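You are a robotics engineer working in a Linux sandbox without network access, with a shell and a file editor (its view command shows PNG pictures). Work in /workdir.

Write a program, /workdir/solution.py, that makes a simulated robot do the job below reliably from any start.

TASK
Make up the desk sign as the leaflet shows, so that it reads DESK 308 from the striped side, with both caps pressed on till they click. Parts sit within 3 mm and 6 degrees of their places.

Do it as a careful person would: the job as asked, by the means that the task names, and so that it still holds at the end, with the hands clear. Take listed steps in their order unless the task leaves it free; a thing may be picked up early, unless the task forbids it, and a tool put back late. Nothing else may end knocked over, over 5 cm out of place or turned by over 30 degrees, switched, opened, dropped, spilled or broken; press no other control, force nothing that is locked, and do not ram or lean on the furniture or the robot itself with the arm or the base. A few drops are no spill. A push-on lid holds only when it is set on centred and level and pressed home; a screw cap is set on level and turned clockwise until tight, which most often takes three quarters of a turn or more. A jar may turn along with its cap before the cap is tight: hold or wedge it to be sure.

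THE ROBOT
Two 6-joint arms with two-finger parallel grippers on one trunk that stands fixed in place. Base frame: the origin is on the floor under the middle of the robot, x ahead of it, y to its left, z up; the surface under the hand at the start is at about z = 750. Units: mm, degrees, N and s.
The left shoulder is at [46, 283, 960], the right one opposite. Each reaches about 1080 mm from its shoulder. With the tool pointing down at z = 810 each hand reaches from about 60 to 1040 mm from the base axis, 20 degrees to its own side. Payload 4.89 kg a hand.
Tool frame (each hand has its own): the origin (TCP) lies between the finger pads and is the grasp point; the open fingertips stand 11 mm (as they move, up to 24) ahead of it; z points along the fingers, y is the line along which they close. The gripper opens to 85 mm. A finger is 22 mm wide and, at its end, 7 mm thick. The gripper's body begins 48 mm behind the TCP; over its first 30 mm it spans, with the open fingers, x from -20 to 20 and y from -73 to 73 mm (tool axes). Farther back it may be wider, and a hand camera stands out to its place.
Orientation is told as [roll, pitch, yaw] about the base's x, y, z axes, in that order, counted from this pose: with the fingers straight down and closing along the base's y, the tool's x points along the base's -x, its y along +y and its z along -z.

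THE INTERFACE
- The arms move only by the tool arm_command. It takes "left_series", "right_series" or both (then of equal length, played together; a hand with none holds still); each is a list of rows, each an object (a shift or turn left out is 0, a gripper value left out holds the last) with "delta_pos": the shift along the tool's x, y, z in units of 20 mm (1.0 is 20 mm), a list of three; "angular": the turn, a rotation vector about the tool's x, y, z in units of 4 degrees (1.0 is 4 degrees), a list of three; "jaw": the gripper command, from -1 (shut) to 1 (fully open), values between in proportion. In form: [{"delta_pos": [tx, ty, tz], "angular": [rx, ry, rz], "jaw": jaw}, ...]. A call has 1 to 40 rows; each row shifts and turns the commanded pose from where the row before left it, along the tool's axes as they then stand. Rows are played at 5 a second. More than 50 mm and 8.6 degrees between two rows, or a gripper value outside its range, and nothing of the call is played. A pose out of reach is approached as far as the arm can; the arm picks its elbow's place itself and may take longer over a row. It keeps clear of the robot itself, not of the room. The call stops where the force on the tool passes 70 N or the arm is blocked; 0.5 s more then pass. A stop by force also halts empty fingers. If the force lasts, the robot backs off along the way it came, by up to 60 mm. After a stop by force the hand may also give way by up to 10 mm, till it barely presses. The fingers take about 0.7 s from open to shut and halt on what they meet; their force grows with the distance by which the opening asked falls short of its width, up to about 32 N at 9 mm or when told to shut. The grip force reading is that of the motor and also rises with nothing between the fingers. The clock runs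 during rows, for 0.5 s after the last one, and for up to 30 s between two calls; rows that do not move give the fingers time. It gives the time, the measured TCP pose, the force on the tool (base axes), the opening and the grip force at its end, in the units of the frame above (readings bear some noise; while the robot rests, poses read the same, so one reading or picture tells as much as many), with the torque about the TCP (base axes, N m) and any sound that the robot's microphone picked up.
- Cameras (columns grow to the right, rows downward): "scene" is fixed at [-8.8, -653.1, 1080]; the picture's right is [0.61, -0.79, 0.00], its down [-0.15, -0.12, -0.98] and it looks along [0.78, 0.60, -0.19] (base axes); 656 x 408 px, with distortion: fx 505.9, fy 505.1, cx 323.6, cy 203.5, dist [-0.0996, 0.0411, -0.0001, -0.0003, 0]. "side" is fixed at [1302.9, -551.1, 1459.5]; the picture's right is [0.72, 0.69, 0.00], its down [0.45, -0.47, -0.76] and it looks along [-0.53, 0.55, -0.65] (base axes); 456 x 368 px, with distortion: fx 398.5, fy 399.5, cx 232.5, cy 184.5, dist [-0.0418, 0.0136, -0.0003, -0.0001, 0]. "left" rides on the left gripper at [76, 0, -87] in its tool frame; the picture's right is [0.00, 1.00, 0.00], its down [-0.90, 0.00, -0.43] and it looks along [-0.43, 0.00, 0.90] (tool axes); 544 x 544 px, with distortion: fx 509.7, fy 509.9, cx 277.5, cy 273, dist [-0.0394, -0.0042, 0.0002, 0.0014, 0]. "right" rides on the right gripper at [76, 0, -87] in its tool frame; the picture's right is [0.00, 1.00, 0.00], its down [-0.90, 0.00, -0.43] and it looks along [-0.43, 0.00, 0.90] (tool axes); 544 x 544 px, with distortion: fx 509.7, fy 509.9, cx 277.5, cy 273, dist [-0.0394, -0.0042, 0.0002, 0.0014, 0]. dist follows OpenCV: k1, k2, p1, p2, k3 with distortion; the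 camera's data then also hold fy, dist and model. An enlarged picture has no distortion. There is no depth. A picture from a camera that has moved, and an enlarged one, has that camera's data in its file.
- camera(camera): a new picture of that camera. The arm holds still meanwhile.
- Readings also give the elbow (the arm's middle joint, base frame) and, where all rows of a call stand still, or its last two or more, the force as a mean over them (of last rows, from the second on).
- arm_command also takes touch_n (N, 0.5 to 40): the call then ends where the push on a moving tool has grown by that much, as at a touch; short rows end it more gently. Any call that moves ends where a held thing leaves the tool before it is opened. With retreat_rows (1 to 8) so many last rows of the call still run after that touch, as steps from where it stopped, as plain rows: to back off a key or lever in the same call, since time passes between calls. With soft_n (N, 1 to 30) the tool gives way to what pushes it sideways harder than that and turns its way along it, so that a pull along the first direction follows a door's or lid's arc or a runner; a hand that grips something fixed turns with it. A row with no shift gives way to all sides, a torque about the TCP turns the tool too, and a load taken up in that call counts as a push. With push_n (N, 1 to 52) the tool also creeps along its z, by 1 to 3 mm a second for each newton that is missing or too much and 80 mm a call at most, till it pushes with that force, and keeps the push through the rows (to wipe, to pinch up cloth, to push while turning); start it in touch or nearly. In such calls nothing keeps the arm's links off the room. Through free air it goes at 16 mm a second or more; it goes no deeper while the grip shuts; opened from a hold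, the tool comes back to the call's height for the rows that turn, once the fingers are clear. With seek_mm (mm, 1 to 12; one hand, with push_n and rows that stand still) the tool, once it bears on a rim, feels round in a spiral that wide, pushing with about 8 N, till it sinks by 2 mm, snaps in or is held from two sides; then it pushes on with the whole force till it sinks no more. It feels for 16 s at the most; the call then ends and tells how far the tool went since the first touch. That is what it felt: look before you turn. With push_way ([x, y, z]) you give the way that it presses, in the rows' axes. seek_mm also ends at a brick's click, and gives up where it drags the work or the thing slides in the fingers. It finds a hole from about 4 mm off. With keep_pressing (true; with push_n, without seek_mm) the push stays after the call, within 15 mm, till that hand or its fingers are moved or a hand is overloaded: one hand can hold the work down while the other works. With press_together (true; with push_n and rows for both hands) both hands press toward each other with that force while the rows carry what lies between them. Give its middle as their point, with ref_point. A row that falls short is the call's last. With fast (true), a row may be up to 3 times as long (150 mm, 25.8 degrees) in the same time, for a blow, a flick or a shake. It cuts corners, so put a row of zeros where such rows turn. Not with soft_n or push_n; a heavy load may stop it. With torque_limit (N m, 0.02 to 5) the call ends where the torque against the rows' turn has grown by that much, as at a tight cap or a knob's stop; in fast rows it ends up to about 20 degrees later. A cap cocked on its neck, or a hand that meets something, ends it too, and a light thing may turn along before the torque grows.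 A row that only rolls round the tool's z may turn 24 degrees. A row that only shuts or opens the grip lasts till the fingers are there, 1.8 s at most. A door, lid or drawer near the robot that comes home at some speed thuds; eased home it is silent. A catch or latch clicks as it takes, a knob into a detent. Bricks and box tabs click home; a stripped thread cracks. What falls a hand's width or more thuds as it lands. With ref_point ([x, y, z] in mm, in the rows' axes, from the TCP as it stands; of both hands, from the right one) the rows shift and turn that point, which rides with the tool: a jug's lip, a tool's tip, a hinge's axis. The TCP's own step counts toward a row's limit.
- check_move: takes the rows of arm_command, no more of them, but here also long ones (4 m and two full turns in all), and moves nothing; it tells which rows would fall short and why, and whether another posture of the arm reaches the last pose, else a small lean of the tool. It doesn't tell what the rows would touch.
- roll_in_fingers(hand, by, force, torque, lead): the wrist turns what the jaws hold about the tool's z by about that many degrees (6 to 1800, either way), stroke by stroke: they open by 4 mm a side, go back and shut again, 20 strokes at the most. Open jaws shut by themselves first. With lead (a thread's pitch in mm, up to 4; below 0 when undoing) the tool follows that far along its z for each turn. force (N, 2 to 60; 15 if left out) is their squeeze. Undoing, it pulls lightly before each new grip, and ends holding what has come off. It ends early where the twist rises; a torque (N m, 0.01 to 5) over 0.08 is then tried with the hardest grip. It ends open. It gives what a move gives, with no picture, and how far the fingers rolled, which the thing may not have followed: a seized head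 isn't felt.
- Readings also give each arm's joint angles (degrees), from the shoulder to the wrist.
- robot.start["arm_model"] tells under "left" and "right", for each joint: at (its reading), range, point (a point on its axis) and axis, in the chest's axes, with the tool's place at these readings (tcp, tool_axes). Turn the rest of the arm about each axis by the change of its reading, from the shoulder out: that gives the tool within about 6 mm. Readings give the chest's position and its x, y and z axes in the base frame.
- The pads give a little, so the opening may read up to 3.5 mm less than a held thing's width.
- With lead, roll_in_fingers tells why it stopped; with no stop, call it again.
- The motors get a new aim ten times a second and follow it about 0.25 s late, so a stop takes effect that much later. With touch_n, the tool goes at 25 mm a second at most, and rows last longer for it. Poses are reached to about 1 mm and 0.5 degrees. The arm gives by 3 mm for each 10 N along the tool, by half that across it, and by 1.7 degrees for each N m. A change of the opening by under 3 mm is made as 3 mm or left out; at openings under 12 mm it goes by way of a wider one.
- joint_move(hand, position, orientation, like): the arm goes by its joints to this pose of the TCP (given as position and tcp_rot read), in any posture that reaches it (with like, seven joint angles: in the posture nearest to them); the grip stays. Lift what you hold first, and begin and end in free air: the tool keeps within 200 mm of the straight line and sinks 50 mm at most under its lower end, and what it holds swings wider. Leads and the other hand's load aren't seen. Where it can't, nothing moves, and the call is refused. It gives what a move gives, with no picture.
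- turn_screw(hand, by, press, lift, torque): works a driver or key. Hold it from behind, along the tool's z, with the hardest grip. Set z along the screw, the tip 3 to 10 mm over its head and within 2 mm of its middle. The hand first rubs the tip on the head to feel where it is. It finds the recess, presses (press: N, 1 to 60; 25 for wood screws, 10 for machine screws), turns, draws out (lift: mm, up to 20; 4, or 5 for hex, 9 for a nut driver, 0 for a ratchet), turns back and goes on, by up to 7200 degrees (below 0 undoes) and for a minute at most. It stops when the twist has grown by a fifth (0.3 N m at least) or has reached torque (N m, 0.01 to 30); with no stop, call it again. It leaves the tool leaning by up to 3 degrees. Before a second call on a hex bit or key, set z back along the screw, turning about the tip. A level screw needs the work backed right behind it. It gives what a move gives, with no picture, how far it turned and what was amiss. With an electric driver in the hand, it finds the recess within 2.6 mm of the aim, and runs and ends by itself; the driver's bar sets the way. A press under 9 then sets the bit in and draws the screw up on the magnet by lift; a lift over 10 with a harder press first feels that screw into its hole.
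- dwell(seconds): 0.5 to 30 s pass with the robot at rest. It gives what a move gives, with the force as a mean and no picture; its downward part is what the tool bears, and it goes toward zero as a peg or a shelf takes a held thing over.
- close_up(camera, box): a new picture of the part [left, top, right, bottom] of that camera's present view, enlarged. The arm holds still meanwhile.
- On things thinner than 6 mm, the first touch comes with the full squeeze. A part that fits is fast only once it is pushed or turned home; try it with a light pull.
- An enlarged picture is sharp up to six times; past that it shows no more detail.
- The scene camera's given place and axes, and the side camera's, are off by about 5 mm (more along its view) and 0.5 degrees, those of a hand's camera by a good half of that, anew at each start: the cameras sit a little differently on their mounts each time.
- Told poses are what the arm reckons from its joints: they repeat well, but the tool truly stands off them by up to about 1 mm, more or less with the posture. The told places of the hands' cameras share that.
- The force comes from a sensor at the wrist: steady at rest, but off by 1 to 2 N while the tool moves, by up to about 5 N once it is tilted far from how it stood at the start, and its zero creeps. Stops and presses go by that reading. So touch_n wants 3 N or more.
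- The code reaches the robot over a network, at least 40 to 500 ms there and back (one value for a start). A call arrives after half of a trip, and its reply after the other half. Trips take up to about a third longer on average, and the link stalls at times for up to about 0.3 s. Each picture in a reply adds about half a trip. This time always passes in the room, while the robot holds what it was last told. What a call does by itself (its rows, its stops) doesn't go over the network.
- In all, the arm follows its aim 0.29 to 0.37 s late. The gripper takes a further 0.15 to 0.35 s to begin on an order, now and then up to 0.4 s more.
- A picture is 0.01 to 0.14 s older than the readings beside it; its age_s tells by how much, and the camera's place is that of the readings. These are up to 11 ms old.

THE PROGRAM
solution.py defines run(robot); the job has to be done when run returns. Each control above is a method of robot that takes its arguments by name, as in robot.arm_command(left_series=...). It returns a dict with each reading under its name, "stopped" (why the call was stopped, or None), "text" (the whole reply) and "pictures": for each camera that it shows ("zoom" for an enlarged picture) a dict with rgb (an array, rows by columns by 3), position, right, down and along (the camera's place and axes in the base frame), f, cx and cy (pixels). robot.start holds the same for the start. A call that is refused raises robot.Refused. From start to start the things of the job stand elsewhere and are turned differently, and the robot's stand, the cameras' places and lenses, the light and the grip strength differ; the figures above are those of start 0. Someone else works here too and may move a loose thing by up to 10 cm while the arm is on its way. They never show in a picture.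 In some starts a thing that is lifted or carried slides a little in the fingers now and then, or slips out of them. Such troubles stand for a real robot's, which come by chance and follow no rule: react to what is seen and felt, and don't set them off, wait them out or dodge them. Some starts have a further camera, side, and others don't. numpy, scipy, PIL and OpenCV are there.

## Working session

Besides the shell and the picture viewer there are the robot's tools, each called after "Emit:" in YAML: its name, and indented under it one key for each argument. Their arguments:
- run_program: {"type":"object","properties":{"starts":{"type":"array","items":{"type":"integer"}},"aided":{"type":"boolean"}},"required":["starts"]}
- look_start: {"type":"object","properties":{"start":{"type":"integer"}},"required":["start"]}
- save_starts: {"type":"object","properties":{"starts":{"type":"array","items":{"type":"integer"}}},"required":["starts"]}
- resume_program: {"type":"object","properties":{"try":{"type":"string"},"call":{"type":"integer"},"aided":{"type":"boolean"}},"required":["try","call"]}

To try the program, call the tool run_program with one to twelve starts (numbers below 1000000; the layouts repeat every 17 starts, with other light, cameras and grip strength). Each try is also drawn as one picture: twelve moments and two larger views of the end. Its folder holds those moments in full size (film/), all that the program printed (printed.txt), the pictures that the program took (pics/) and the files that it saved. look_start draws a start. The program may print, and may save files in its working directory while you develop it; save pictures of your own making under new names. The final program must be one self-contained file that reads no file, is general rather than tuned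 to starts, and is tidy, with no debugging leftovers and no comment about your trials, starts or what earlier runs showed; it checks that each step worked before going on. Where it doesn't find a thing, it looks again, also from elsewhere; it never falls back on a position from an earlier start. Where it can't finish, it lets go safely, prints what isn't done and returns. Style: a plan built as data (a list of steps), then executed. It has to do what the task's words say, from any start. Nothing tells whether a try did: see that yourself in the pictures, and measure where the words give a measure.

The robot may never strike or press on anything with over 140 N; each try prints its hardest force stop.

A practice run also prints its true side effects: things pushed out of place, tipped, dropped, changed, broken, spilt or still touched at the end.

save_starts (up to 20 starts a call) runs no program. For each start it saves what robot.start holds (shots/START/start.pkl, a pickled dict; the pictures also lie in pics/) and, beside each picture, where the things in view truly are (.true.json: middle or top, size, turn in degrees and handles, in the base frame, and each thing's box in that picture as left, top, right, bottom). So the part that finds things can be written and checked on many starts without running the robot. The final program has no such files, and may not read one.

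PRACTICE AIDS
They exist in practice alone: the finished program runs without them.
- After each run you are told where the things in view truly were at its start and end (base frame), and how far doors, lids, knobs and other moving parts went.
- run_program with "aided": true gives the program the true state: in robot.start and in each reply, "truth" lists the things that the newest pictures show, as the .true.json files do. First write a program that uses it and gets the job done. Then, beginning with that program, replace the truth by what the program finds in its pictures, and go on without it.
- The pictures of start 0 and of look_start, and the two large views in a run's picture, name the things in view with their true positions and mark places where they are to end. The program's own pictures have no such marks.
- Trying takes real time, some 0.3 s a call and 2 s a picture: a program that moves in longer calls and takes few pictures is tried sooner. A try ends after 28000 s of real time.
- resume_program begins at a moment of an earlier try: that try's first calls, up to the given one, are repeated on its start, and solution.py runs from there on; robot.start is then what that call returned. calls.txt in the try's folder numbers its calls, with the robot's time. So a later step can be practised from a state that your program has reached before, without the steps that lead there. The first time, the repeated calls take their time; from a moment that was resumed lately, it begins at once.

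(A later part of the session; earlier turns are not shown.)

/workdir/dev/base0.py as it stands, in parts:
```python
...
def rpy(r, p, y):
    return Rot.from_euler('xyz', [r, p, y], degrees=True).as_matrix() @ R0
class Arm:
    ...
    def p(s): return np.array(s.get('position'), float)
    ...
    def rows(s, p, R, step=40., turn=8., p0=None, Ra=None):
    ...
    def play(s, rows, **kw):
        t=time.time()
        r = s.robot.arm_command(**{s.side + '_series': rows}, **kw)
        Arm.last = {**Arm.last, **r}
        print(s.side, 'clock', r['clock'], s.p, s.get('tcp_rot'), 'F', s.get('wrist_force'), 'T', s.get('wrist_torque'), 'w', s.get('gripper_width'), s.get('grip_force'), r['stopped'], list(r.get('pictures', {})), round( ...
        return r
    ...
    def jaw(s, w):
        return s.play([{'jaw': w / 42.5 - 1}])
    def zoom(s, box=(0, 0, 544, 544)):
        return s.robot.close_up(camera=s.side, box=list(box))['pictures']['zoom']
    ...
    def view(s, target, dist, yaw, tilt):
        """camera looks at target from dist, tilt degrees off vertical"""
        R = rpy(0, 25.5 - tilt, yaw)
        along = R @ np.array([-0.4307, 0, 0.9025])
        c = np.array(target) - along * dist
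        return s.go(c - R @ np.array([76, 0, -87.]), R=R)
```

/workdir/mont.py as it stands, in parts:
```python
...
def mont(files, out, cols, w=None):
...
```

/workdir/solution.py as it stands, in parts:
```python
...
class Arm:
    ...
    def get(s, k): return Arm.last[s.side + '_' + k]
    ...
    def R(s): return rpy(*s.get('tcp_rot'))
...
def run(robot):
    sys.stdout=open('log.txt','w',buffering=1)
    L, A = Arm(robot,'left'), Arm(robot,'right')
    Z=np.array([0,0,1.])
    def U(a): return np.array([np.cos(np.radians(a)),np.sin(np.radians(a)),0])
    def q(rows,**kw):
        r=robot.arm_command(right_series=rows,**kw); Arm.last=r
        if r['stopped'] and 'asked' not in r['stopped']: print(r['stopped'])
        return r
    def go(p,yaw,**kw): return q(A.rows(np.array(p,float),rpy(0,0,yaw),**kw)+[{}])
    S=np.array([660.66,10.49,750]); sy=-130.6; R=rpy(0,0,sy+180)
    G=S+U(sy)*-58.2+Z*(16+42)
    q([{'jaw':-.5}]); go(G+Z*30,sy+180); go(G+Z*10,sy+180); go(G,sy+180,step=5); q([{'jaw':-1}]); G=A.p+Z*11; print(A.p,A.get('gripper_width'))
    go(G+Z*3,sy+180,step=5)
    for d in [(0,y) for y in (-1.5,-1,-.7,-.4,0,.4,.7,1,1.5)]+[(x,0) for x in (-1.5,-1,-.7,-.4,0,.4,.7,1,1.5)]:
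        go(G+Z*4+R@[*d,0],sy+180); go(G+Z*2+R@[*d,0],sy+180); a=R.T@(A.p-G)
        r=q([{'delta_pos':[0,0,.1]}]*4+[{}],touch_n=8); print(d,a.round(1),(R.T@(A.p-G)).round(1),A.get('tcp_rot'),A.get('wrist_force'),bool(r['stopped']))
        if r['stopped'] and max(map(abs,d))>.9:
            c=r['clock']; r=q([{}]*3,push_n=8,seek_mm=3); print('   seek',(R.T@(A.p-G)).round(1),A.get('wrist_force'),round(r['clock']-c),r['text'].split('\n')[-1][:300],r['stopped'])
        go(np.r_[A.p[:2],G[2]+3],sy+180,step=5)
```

```bash
cd /workdir; python3 - <<'EOF'
s=open('solution.py').read()
s=s.replace("if r['stopped'] and 'asked' not in r['stopped']: print(r['stopped'])","pass").replace(",r['text'].split('\\n')[-1][:300],r['stopped'])",",(r['stopped'] or '')[30:70])")
s=s.replace("print(d,a.round(1),(R.T@(A.p-G)).round(1),A.get('tcp_rot'),A.get('wrist_force'),bool(r['stopped']))","print(d,a.round(1),(R.T@(A.p+A.R@[0,0,42]-G-Rg@[0,0,42])).round(1),bool(r['stopped']))").replace("a=R.T@(A.p-G)","a=R.T@(A.p+A.R@[0,0,42]-G-Rg@[0,0,42])").replace("G=A.p+Z*11;","G=A.p+Z*11; Rg=A.R;")
open('solution.py','w').write(s)
EOF
```

```text
(no output)
```

Emit:
resume_program:
  try: "runs/010_start0"
  call: 46

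```text
start 0: the program ran to its end; ended at 179 s after 78 calls; force stops 0; side effects: sign word is still touched; picture: runs/011_start0/film.png
truly, at the start (base frame, mm): sign stand middle [661.0, 10.0, 795.0], turned -131.0 degrees; word tile middle [944.0, -288.0, 784.0], turned -101.0 degrees; number three tile middle [929.0, -361.0, 784.0], turned -101.0 degrees; number zero tile middle [834.0, 150.0, 784.0], turned -106.0 degrees; number eight tile middle [865.0, 256.0, 784.0], turned -106.0 degrees; top rail middle [705.0, -308.0, 757.0], turned 66.0 degrees; post cap middle [847.0, 0.0, 758.0], turned -76.0 degrees; post cap middle [820.0, -116.0, 758.0], turned -11.0 degrees; number five tile middle [850.0, 203.0, 784.0], turned -106.0 degrees; slotted block middle [850.0, 203.0, 759.0], turned -106.0 degrees
truly, at the end (base frame, mm): sign stand middle [661.0, 10.0, 795.0], turned -131.0 degrees; word tile middle [698.0, 54.0, 818.0], turned -131.0 degrees; number three tile middle [929.0, -361.0, 784.0], turned -101.0 degrees; number zero tile middle [834.0, 150.0, 784.0], turned -106.0 degrees; number eight tile middle [865.0, 256.0, 784.0], turned -106.0 degrees; top rail middle [705.0, -308.0, 757.0], turned 66.0 degrees; post cap middle [847.0, 0.0, 758.0], turned -76.0 degrees; post cap middle [820.0, -116.0, 758.0], turned -11.0 degrees; number five tile middle [850.0, 203.0, 784.0], turned -106.0 degrees; slotted block middle [850.0, 203.0, 759.0], turned -106.0 degrees; number six tile middle [959.0, -214.0, 784.0], turned -101.0 degrees; desk sign leaflet middle [1078.0, 239.0, 883.0], turned -93.0 degrees; slotted block middle [944.0, -288.0, 759.0], turned -101.0 degrees
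```

```bash
cd /workdir; cat runs/011_start0/log.txt; head -3 runs/011_start0/calls.txt
```

```text
[698.6  54.8 807.5] 4.8
(0, -1.5) [-0.6 -1.6 -1.3] [-0.9 -1.5  5.6] False
(0, -1) [ 0.3 -0.6 -2. ] [ 0.6 -0.5  6.7] False
(0, -0.7) [-0.1 -0.6 -1.8] [-0.4 -0.3  5.5] False
(0, -0.4) [-0.2  0.3 -1.2] [-0.2  0.3  5.9] False
(0, 0) [ 0.2 -0.4 -2. ] [-0.1 -0.7  6. ] False
(0, 0.4) [-0.3  0.8 -1.8] [-0.3  0.7  5.5] False
(0, 0.7) [ 0.   0.6 -2.5] [0.2 0.8 5.9] False
(0, 1) [-0.1  1.2 -1.8] [-0.4  1.1  6.4] False
(0, 1.5) [-0.1  2.  -1.8] [0.4 2.2 6.3] False
(-1.5, 0) [-1.5  0.  -2.1] [-1.5  0.3  5.9] False
(-1, 0) [-1.   0.  -2.3] [-0.9  0.2  6.6] False
(-0.7, 0) [-1.   0.1 -2.5] [-1.  -0.   6.1] False
(-0.4, 0) [ 0.5 -0.8 -1.8] [ 0.2 -0.8  5.4] False
(0, 0) [ 0.3 -0.6 -2.3] [ 0.1 -0.7  6.3] False
(0.4, 0) [-0.   0.6 -1.7] [-0.4  0.4  5.7] False
(0.7, 0) [ 1.3  0.3 -1.9] [0.6 0.3 6. ] False
(1, 0) [ 1.1  0.4 -2.8] [0.7 0.2 5.4] False
(1.5, 0) [ 2.1  0.7 -2. ] [2.  0.4 6. ] False
1 1.8 s arm_command
2 3.6 s arm_command
3 6.6 s arm_command
```

```bash
cd /workdir; cat dev/base0.py > solution.py; cat >> solution.py <<'EOF'
import sys
np.set_printoptions(suppress=True)
def run(robot):
    sys.stdout=open('log.txt','w',buffering=1)
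    L, A = Arm(robot,'left'), Arm(robot,'right')
    Z=np.array([0,0,1.])
    def U(a): return np.array([np.cos(np.radians(a)),np.sin(np.radians(a)),0])
    def q(rows,**kw):
        r=robot.arm_command(right_series=rows,**kw); Arm.last=r
        if r['stopped'] and 'asked' not in r['stopped'] and 'sank' not in r['stopped']: print(r['stopped'])
        return r
    def go(p,yaw,**kw): return q(A.rows(np.array(p,float),rpy(0,0,yaw),**kw)+[{}])
    def sweep(G,yaw,h,ds):
        R=rpy(0,0,yaw); e=lambda:(R.T@(A.p+A.R@[0,0,h]-G-Rg@[0,0,h])).round(1)
        for d in ds:
            go(G+Z*2+R@[*d,0],yaw); a=e()
            r=q([{'delta_pos':[0,0,.1]}]*4+[{}],touch_n=6); print(d,a,e(),bool(r['stopped']),A.get('wrist_force'))
            if e()[2]<2 and max(map(abs,d))>1.4:
                c=r['clock']; r=q([{}]*3,push_n=8,seek_mm=3); print('   seek',e(),round(r['clock']-c),(r['stopped'] or '')[30:70])
            go(np.r_[A.p[:2],G[2]+3],yaw,step=5)
        go(G+Z*2,yaw); q([{'delta_pos':[0,0,.1]}]*15,touch_n=6); r=q([{}]*3,push_n=8,seek_mm=3); print('final',e(),{k:v for k,v in r.items() if k[:5] not in('left_','right','chest','text','clock','stopp','pictu','truth')})
        q([{'jaw':-.3}]); go(A.p+Z*120,yaw)
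    L.go([560,400,1050])
    S=np.array([660.66,10.49,750]); sy=-130.6; R=rpy(0,0,sy+180)
    T=np.array([944.5,-287.6,750+48]); by=78.5
    q([{'jaw':-.3}]); go(T+Z*80,by); go(T,by,step=10); q([{'jaw':-1}]); d=A.R.T@(A.p-T); Rg=R@rpy(0,0,by).T@A.R
    go(A.p+Z*120,by,step=20); G=S+U(sy)*-58.2+Z*(27+42)+R@[d[0],0,d[2]]
    go(G+Z*100,sy+180); A.zoom((187,80,367,260)); go(G+Z*4,sy+180,step=20)
    sweep(G,sy+180,42,[(0,y) for y in (-2,-1.2,-.8,-.4,0,.4,.8,1.2,2)]+[(x,0) for x in (-2,-1.2,-.8,-.4,0,.4,.8,1.2,2)])
    T=np.array([704.58,-307.85,776]); by=66.3
    go(T+Z*150,by); go(T,by,step=20); q([{'jaw':-1}]); d=A.R.T@(A.p-T); Rg=R@rpy(0,0,by).T@A.R
    go(A.p+Z*160,by,step=20); G=S+Z*(90+26)+R@[d[0],0,d[2]]; go(G+Z*50,sy+180); go(G+Z*4,sy+180,step=20)
    sweep(G,sy+180,26,[(0,y) for y in (-2,-1.2,-.6,0,.6,1.2,2)]+[(x,0) for x in (-2,-1.2,-.6,.6,1.2,2)])
    T=np.array([819.4,-116.05,776]); by=0; R=rpy(0,0,0)
    go(T+Z*150,by); go(T,by,step=20); q([{'jaw':-1}]); d=A.R.T@(A.p-T); Rg=A.R
    go(A.p+Z*160,by,step=20); G=S-U(sy)*110+Z*(90+26)+R@[d[0],0,d[2]]; go(G+Z*50,0); go(G+Z*4,0,step=20)
    sweep(G,0,26,[(0,y) for y in (-2,-1.2,-.6,0,.6,1.2,2)]+[(x,0) for x in (-2,-1.2,-.6,.6,1.2,2)])
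EOF
```

```text
(no output)
```

Emit:
run_program:
  starts: [17]

```text
start 17: the program ran to its end; ended at 366 s after 178 calls; force stops 0; side effects: none; picture: runs/012_start17/film.png
truly, at the start (base frame, mm): sign stand middle [661.0, 11.0, 795.0], turned -131.0 degrees; word tile middle [944.0, -287.0, 784.0], turned -101.0 degrees; number three tile middle [930.0, -361.0, 784.0], turned -101.0 degrees; number zero tile middle [834.0, 150.0, 784.0], turned -106.0 degrees; number eight tile middle [865.0, 256.0, 784.0], turned -106.0 degrees; top rail middle [705.0, -308.0, 757.0], turned 66.0 degrees; post cap middle [847.0, 1.0, 758.0], turned -76.0 degrees; post cap middle [820.0, -116.0, 758.0], turned -11.0 degrees; number five tile middle [849.0, 203.0, 784.0], turned -106.0 degrees; slotted block middle [849.0, 203.0, 759.0], turned -106.0 degrees
truly, at the end (base frame, mm): sign stand middle [660.0, 11.0, 795.0], turned -130.0 degrees; word tile middle [697.0, 54.0, 800.0], turned -130.0 degrees; number three tile middle [929.0, -361.0, 784.0], turned -101.0 degrees; number zero tile middle [834.0, 150.0, 784.0], turned -106.0 degrees; number eight tile middle [865.0, 256.0, 784.0], turned -106.0 degrees; top rail middle [661.0, 11.0, 836.0], turned 50.0 degrees; post cap middle [847.0, 1.0, 758.0], turned -76.0 degrees; post cap middle [732.0, 95.0, 843.0], turned -10.0 degrees; number five tile middle [849.0, 203.0, 784.0], turned -106.0 degrees; slotted block middle [849.0, 203.0, 759.0], turned -106.0 degrees; desk sign leaflet middle [1078.0, 239.0, 883.0], turned -93.0 degrees; number six tile middle [959.0, -214.0, 784.0], turned -101.0 degrees
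```

```bash
cd /workdir; cat runs/012_start17/log.txt
```

```text
-> [ 560  400 1050] 0 0
left clock 2.0 [ 560.2  400.2 1049.8] [-0.2, 0.0, 0.1] F [0.1, -0.5, 0.9] T [0.09, 0.03, 0.0] w 85.3 0.0 None [] 1.0
(0, -2) [-0.2 -2.  -2.5] [-0.2 -2.2 -0. ] True [-0.1, 0.2, 0.4]
   seek [-0.1 -0.5 11. ] 4  it sank and bears again, or is held fro
(0, -1.2) [-0.5 -1.4 -1.8] [-1.  -0.8  1. ] True [-0.5, 0.0, 1.0]
(0, -0.8) [-0.5 -1.7 -1.9] [-0.7 -0.8  1.2] True [-0.8, 0.1, 0.9]
(0, -0.4) [-0.8 -0.6 -2.7] [-0.7 -0.5  1.3] True [-0.3, 0.0, 0.6]
(0, 0) [-0.8 -0.5 -2.5] [-0.4 -0.4  1.8] True [-0.6, 0.0, -0.4]
(0, 0.4) [-0.4 -0.2 -1.5] [-0.5 -0.6  6.2] False [-0.6, -0.1, 0.3]
(0, 0.8) [-0.3  0.5 -1.8] [-0.4 -0.   5.9] False [-0.2, -0.4, 0.0]
(0, 1.2) [-0.3  1.5 -1.9] [-0.2 -0.   1.8] True [0.5, -1.0, -0.5]
(0, 2) [-0.2  1.8 -1.8] [-0.1  1.8  0.3] True [0.0, 0.1, -0.1]
   seek [ 0.1  0.1 11.2] 4  it sank and bears again, or is held fro
(-2, 0) [-1.7 -0.3 -2.5] [-1.6 -0.4  0.4] True [-0.4, -0.8, 0.5]
   seek [-0.3 -0.3 11.4] 4  it sank and bears again, or is held fro
(-1.2, 0) [-1.  -0.2 -2.5] [-0.8 -0.5  1.2] True [-0.8, -0.3, 1.1]
(-0.8, 0) [-1.1 -0.4 -2.8] [-0.9 -0.2  1.7] True [-0.5, -0.9, 0.5]
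(-0.4, 0) [-0.7 -0.3 -2.4] [-0.8 -0.2  1.5] True [-0.7, -0.2, 0.8]
(0, 0) [-0.5 -0.7 -2.4] [-0.5 -0.3  5.1] False [-0.2, 0.0, 0.1]
(0.4, 0) [ 0.6 -0.8 -2.2] [ 0.4 -0.5  5.3] False [1.9, 1.7, 0.7]
(0.8, 0) [ 0.9 -0.3 -2.3] [ 0.4 -0.2  6.1] False [-0.3, 0.0, 0.3]
(1.2, 0) [ 0.7 -0.2 -2.1] [ 0.4 -0.1  6.2] False [0.6, 1.2, -0.2]
(2, 0) [ 1.8 -0.1 -1.9] [ 1.8 -0.   1.1] True [-0.1, -0.2, -0.1]
   seek [13.4 -0.5  4.9] 15 
final [ 1.2 -0.1  5.2] {'the right tool went since the first touch': [-0.8, -0.2, -6.3]}
(0, -2) [-0.4 -1.6 -2.2] [-0.3 -1.2  0.7] True [-0.7, -0.4, 0.1]
   seek [-0.2 -0.  13.5] 7  it sank and bears again, or is held fro
(0, -1.2) [-0.3 -0.8 -1.6] [-0.2 -1.   6.1] False [-1.0, 0.8, 0.0]
(0, -0.6) [-0.  -1.2 -2.3] [-0.  -0.6  5.6] False [-1.8, 0.3, 0.0]
(0, 0) [-0.3 -0.1 -1.7] [-0.2 -0.1  5.5] False [-0.1, 0.2, -0.7]
(0, 0.6) [-0.2  0.7 -2. ] [-0.1  0.4  5.7] False [0.2, -0.5, -1.0]
(0, 1.2) [-0.1  0.9 -2.7] [-0.1  0.4  6.1] False [2.6, -3.2, -1.4]
(0, 2) [-0.3  1.6 -2.1] [-0.6  1.3  3.9] False [-1.3, -1.2, 2.6]
(-2, 0) [-1.9 -0.6 -2.1] [-1.  -0.3  1.5] True [-1.2, -1.1, 0.1]
   seek [-0.6 -0.3 13.3] 4  it sank and bears again, or is held fro
(-1.2, 0) [-1.  -0.4 -1.3] [-0.6  0.1  2.8] True [-0.3, 0.0, -1.0]
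(-0.6, 0) [-0.6  0.3 -2.5] [-0.6 -0.1  5.8] False [0.0, 0.0, -0.9]
(0.6, 0) [ 0.5  0.9 -1.7] [-0.   0.1  6.3] False [0.6, -0.4, -1.5]
(1.2, 0) [ 1.2  0.4 -2.3] [0.  0.1 4.9] False [2.3, 2.1, -0.4]
(2, 0) [ 1.4 -0.3 -1.6] [0.6 0.1 2.6] True [0.4, 1.0, -1.3]
final [-0.4  0.4 13.8] {'the right tool went since the first touch': [-0.2, 0.6, -1.2]}
(0, -2) [-0.7 -2.5 -2.2] [-0.6 -2.6 -0.3] True [-0.2, -0.4, 1.0]
   seek [0.6 0.6 4.9] 12  it sank and bears again, or is held fro
(0, -1.2) [ 0.5 -0.9 -1.6] [ 0.1 -0.4  1.2] True [-0.2, 0.7, 0.3]
(0, -0.6) [ 0.3 -0.7 -2. ] [0.6 0.4 2. ] True [0.0, 0.8, -0.9]
(0, 0) [-0.1  0.  -2.2] [0.2 0.2 4.6] False [-0.5, -0.4, 3.7]
(0, 0.6) [-0.4  0.7 -1.8] [0.  0.6 1.6] True [-0.5, -0.1, 0.4]
(0, 1.2) [ 0.3  1.4 -2.1] [0.1 0.8 1.8] True [-0.1, -1.0, 0.4]
(0, 2) [ 0.2  2.4 -1.6] [-0.1  2.4  0.1] True [0.1, -0.4, 0.5]
   seek [0.3 0.2 4.4] 7  it sank and bears again, or is held fro
(-2, 0) [-1.2 -0.  -2.1] [-1.   0.4  1.2] True [-1.4, -0.6, 0.4]
   seek [-0.1  0.3  4.7] 6  it sank and bears again, or is held fro
(-1.2, 0) [-2.2  0.2 -2.3] [-2.4  0.3  0.6] True [-0.1, -0.1, 0.9]
(-0.6, 0) [-0.6  0.3 -1.9] [-0.5  0.5  2.4] True [-0.7, -0.4, -0.1]
(0.6, 0) [ 0.2 -0.2 -2.7] [0.1 0.3 4.7] False [-0.5, -0.1, 3.3]
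(1.2, 0) [ 1.5  0.2 -1.8] [0.6 0.7 1.7] True [0.9, -0.3, -0.6]
(2, 0) [ 1.9 -0.6 -1.8] [ 2.3 -0.5  0.2] True [0.1, -0.3, 1.1]
   seek [0.3 0.6 5.1] 10  it sank and bears again, or is held fro
final [0.3 0.3 4.9] {'the right tool went since the first touch': [-0.6, -0.7, -0.2]}
```

```bash
cd /workdir
cat dev/base0.py > solution.py; cat >> solution.py <<'EOF'
import sys
def run(robot):
    sys.stdout=open('log.txt','w',buffering=1)
    L, A = Arm(robot,'left'), Arm(robot,'right')
    out=[]
    A.go([600,-250,1000]); 
    L.go([600,224,1100]); L.view([600,-250,1060],420,-90,90); L.play([{}]*2)
    for yaw,w in ((0,85),(0,16),(90,85),(90,60),(90,36),(90,16),(90,0),(-90,30)):
        A.go([600,-250,1000],yaw/2); A.go([600,-250,1000],yaw); A.jaw(w); A.play([{}]*2)
        out.append((L.zoom((127,123,427,423)),A.p,A.R,w))
    pickle.dump(out,open('hand.pkl','wb'))
    L.go([600,300,1100]); A.go([600,-250,1000]); A.jaw(85)
    for H,c,y,offs in ((A,[944.5,-287.6,784],-101.5,(-75,0,75)),(L,[849.7,203,784],-106,(-55,0,55))):
        for o in offs:
            H.view(np.array(c)+o*np.array([np.cos(np.radians(y)),np.sin(np.radians(y)),0]),260,y+90,62); H.play([{}]*2); H.zoom((177,173,377,373))
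EOF
```

```text
(no output)
```

Emit:
run_program:
  starts: [0]

```text
start 0: the program ran to its end; ended at 94 s after 65 calls; force stops 0; side effects: none; picture: runs/013_start0/film.png
truly, at the start (base frame, mm): sign stand middle [661.0, 10.0, 795.0], turned -131.0 degrees; word tile middle [944.0, -288.0, 784.0], turned -101.0 degrees; number three tile middle [929.0, -361.0, 784.0], turned -101.0 degrees; number zero tile middle [834.0, 150.0, 784.0], turned -106.0 degrees; number eight tile middle [865.0, 256.0, 784.0], turned -106.0 degrees; top rail middle [705.0, -308.0, 757.0], turned 66.0 degrees; post cap middle [847.0, 0.0, 758.0], turned -76.0 degrees; post cap middle [820.0, -116.0, 758.0], turned -11.0 degrees; number five tile middle [850.0, 203.0, 784.0], turned -106.0 degrees; slotted block middle [850.0, 203.0, 759.0], turned -106.0 degrees
truly, at the end (base frame, mm): sign stand middle [661.0, 10.0, 795.0], turned -131.0 degrees; word tile middle [944.0, -288.0, 784.0], turned -101.0 degrees; number three tile middle [929.0, -361.0, 784.0], turned -101.0 degrees; number zero tile middle [834.0, 150.0, 784.0], turned -106.0 degrees; number eight tile middle [865.0, 256.0, 784.0], turned -106.0 degrees; top rail middle [705.0, -308.0, 757.0], turned 66.0 degrees; post cap middle [847.0, 0.0, 758.0], turned -76.0 degrees; post cap middle [820.0, -116.0, 758.0], turned -11.0 degrees; number five tile middle [850.0, 203.0, 784.0], turned -106.0 degrees; slotted block middle [850.0, 203.0, 759.0], turned -106.0 degrees; slotted block middle [944.0, -288.0, 759.0], turned -101.0 degrees; number six tile middle [959.0, -214.0, 784.0], turned -101.0 degrees; desk sign leaflet middle [1078.0, 239.0, 883.0], turned -93.0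 degrees
```

```bash
cd /workdir; cat > dev/handshape.py <<'EOF'
import pickle,numpy as np,cv2,sys
sys.path.insert(0,'/workdir'); from mont import mont
ims=[]
for k,(z,p,R,w) in enumerate(pickle.load(open('runs/013_start0/hand.pkl','rb'))):
    if k in (0,3,): continue
    Zt,U=np.meshgrid(np.arange(-180,40,.4),np.arange(-100,120,.4),indexing='ij')
    P=p+U[...,None]*R[:,0 if k<2 else 1]+Zt[...,None]*R[:,2]-z['position']; C=P@np.array([z['right'],z['down'],z['along']]).T
    im=cv2.remap(z['rgb'][...,::-1].copy(),(C[...,0]/C[...,2]*z['f']+z['cx']-.5).astype('f'),(C[...,1]/C[...,2]*z['f']+z['cy']-.5).astype('f'),1)
    im=(255*(im/255.)**.6).astype(np.uint8); o=im.copy()
    for g in range(-180,40,20): cv2.line(o,(0,int((g+180)/.4)),(550,int((g+180)/.4)),(0,0,255) if g==0 else (0,200,0),1); cv2.putText(im,str(g),(0,int((g+180)/.4)),0,.4,(255,0,0))
    for g in range(-100,120,20): cv2.line(o,(int((g+100)/.4),0),(int((g+100)/.4),550),(0,0,255) if g==0 else (0,200,0),1); cv2.putText(im,str(g),(int((g+100)/.4),545),0,.4,(255,0,0))
    ims.append(cv2.addWeighted(im,.65,o,.35,0))
mont(ims,'pics/m1.png',3)
EOF
python3 dev/handshape.py
```

```text
(no output)
```

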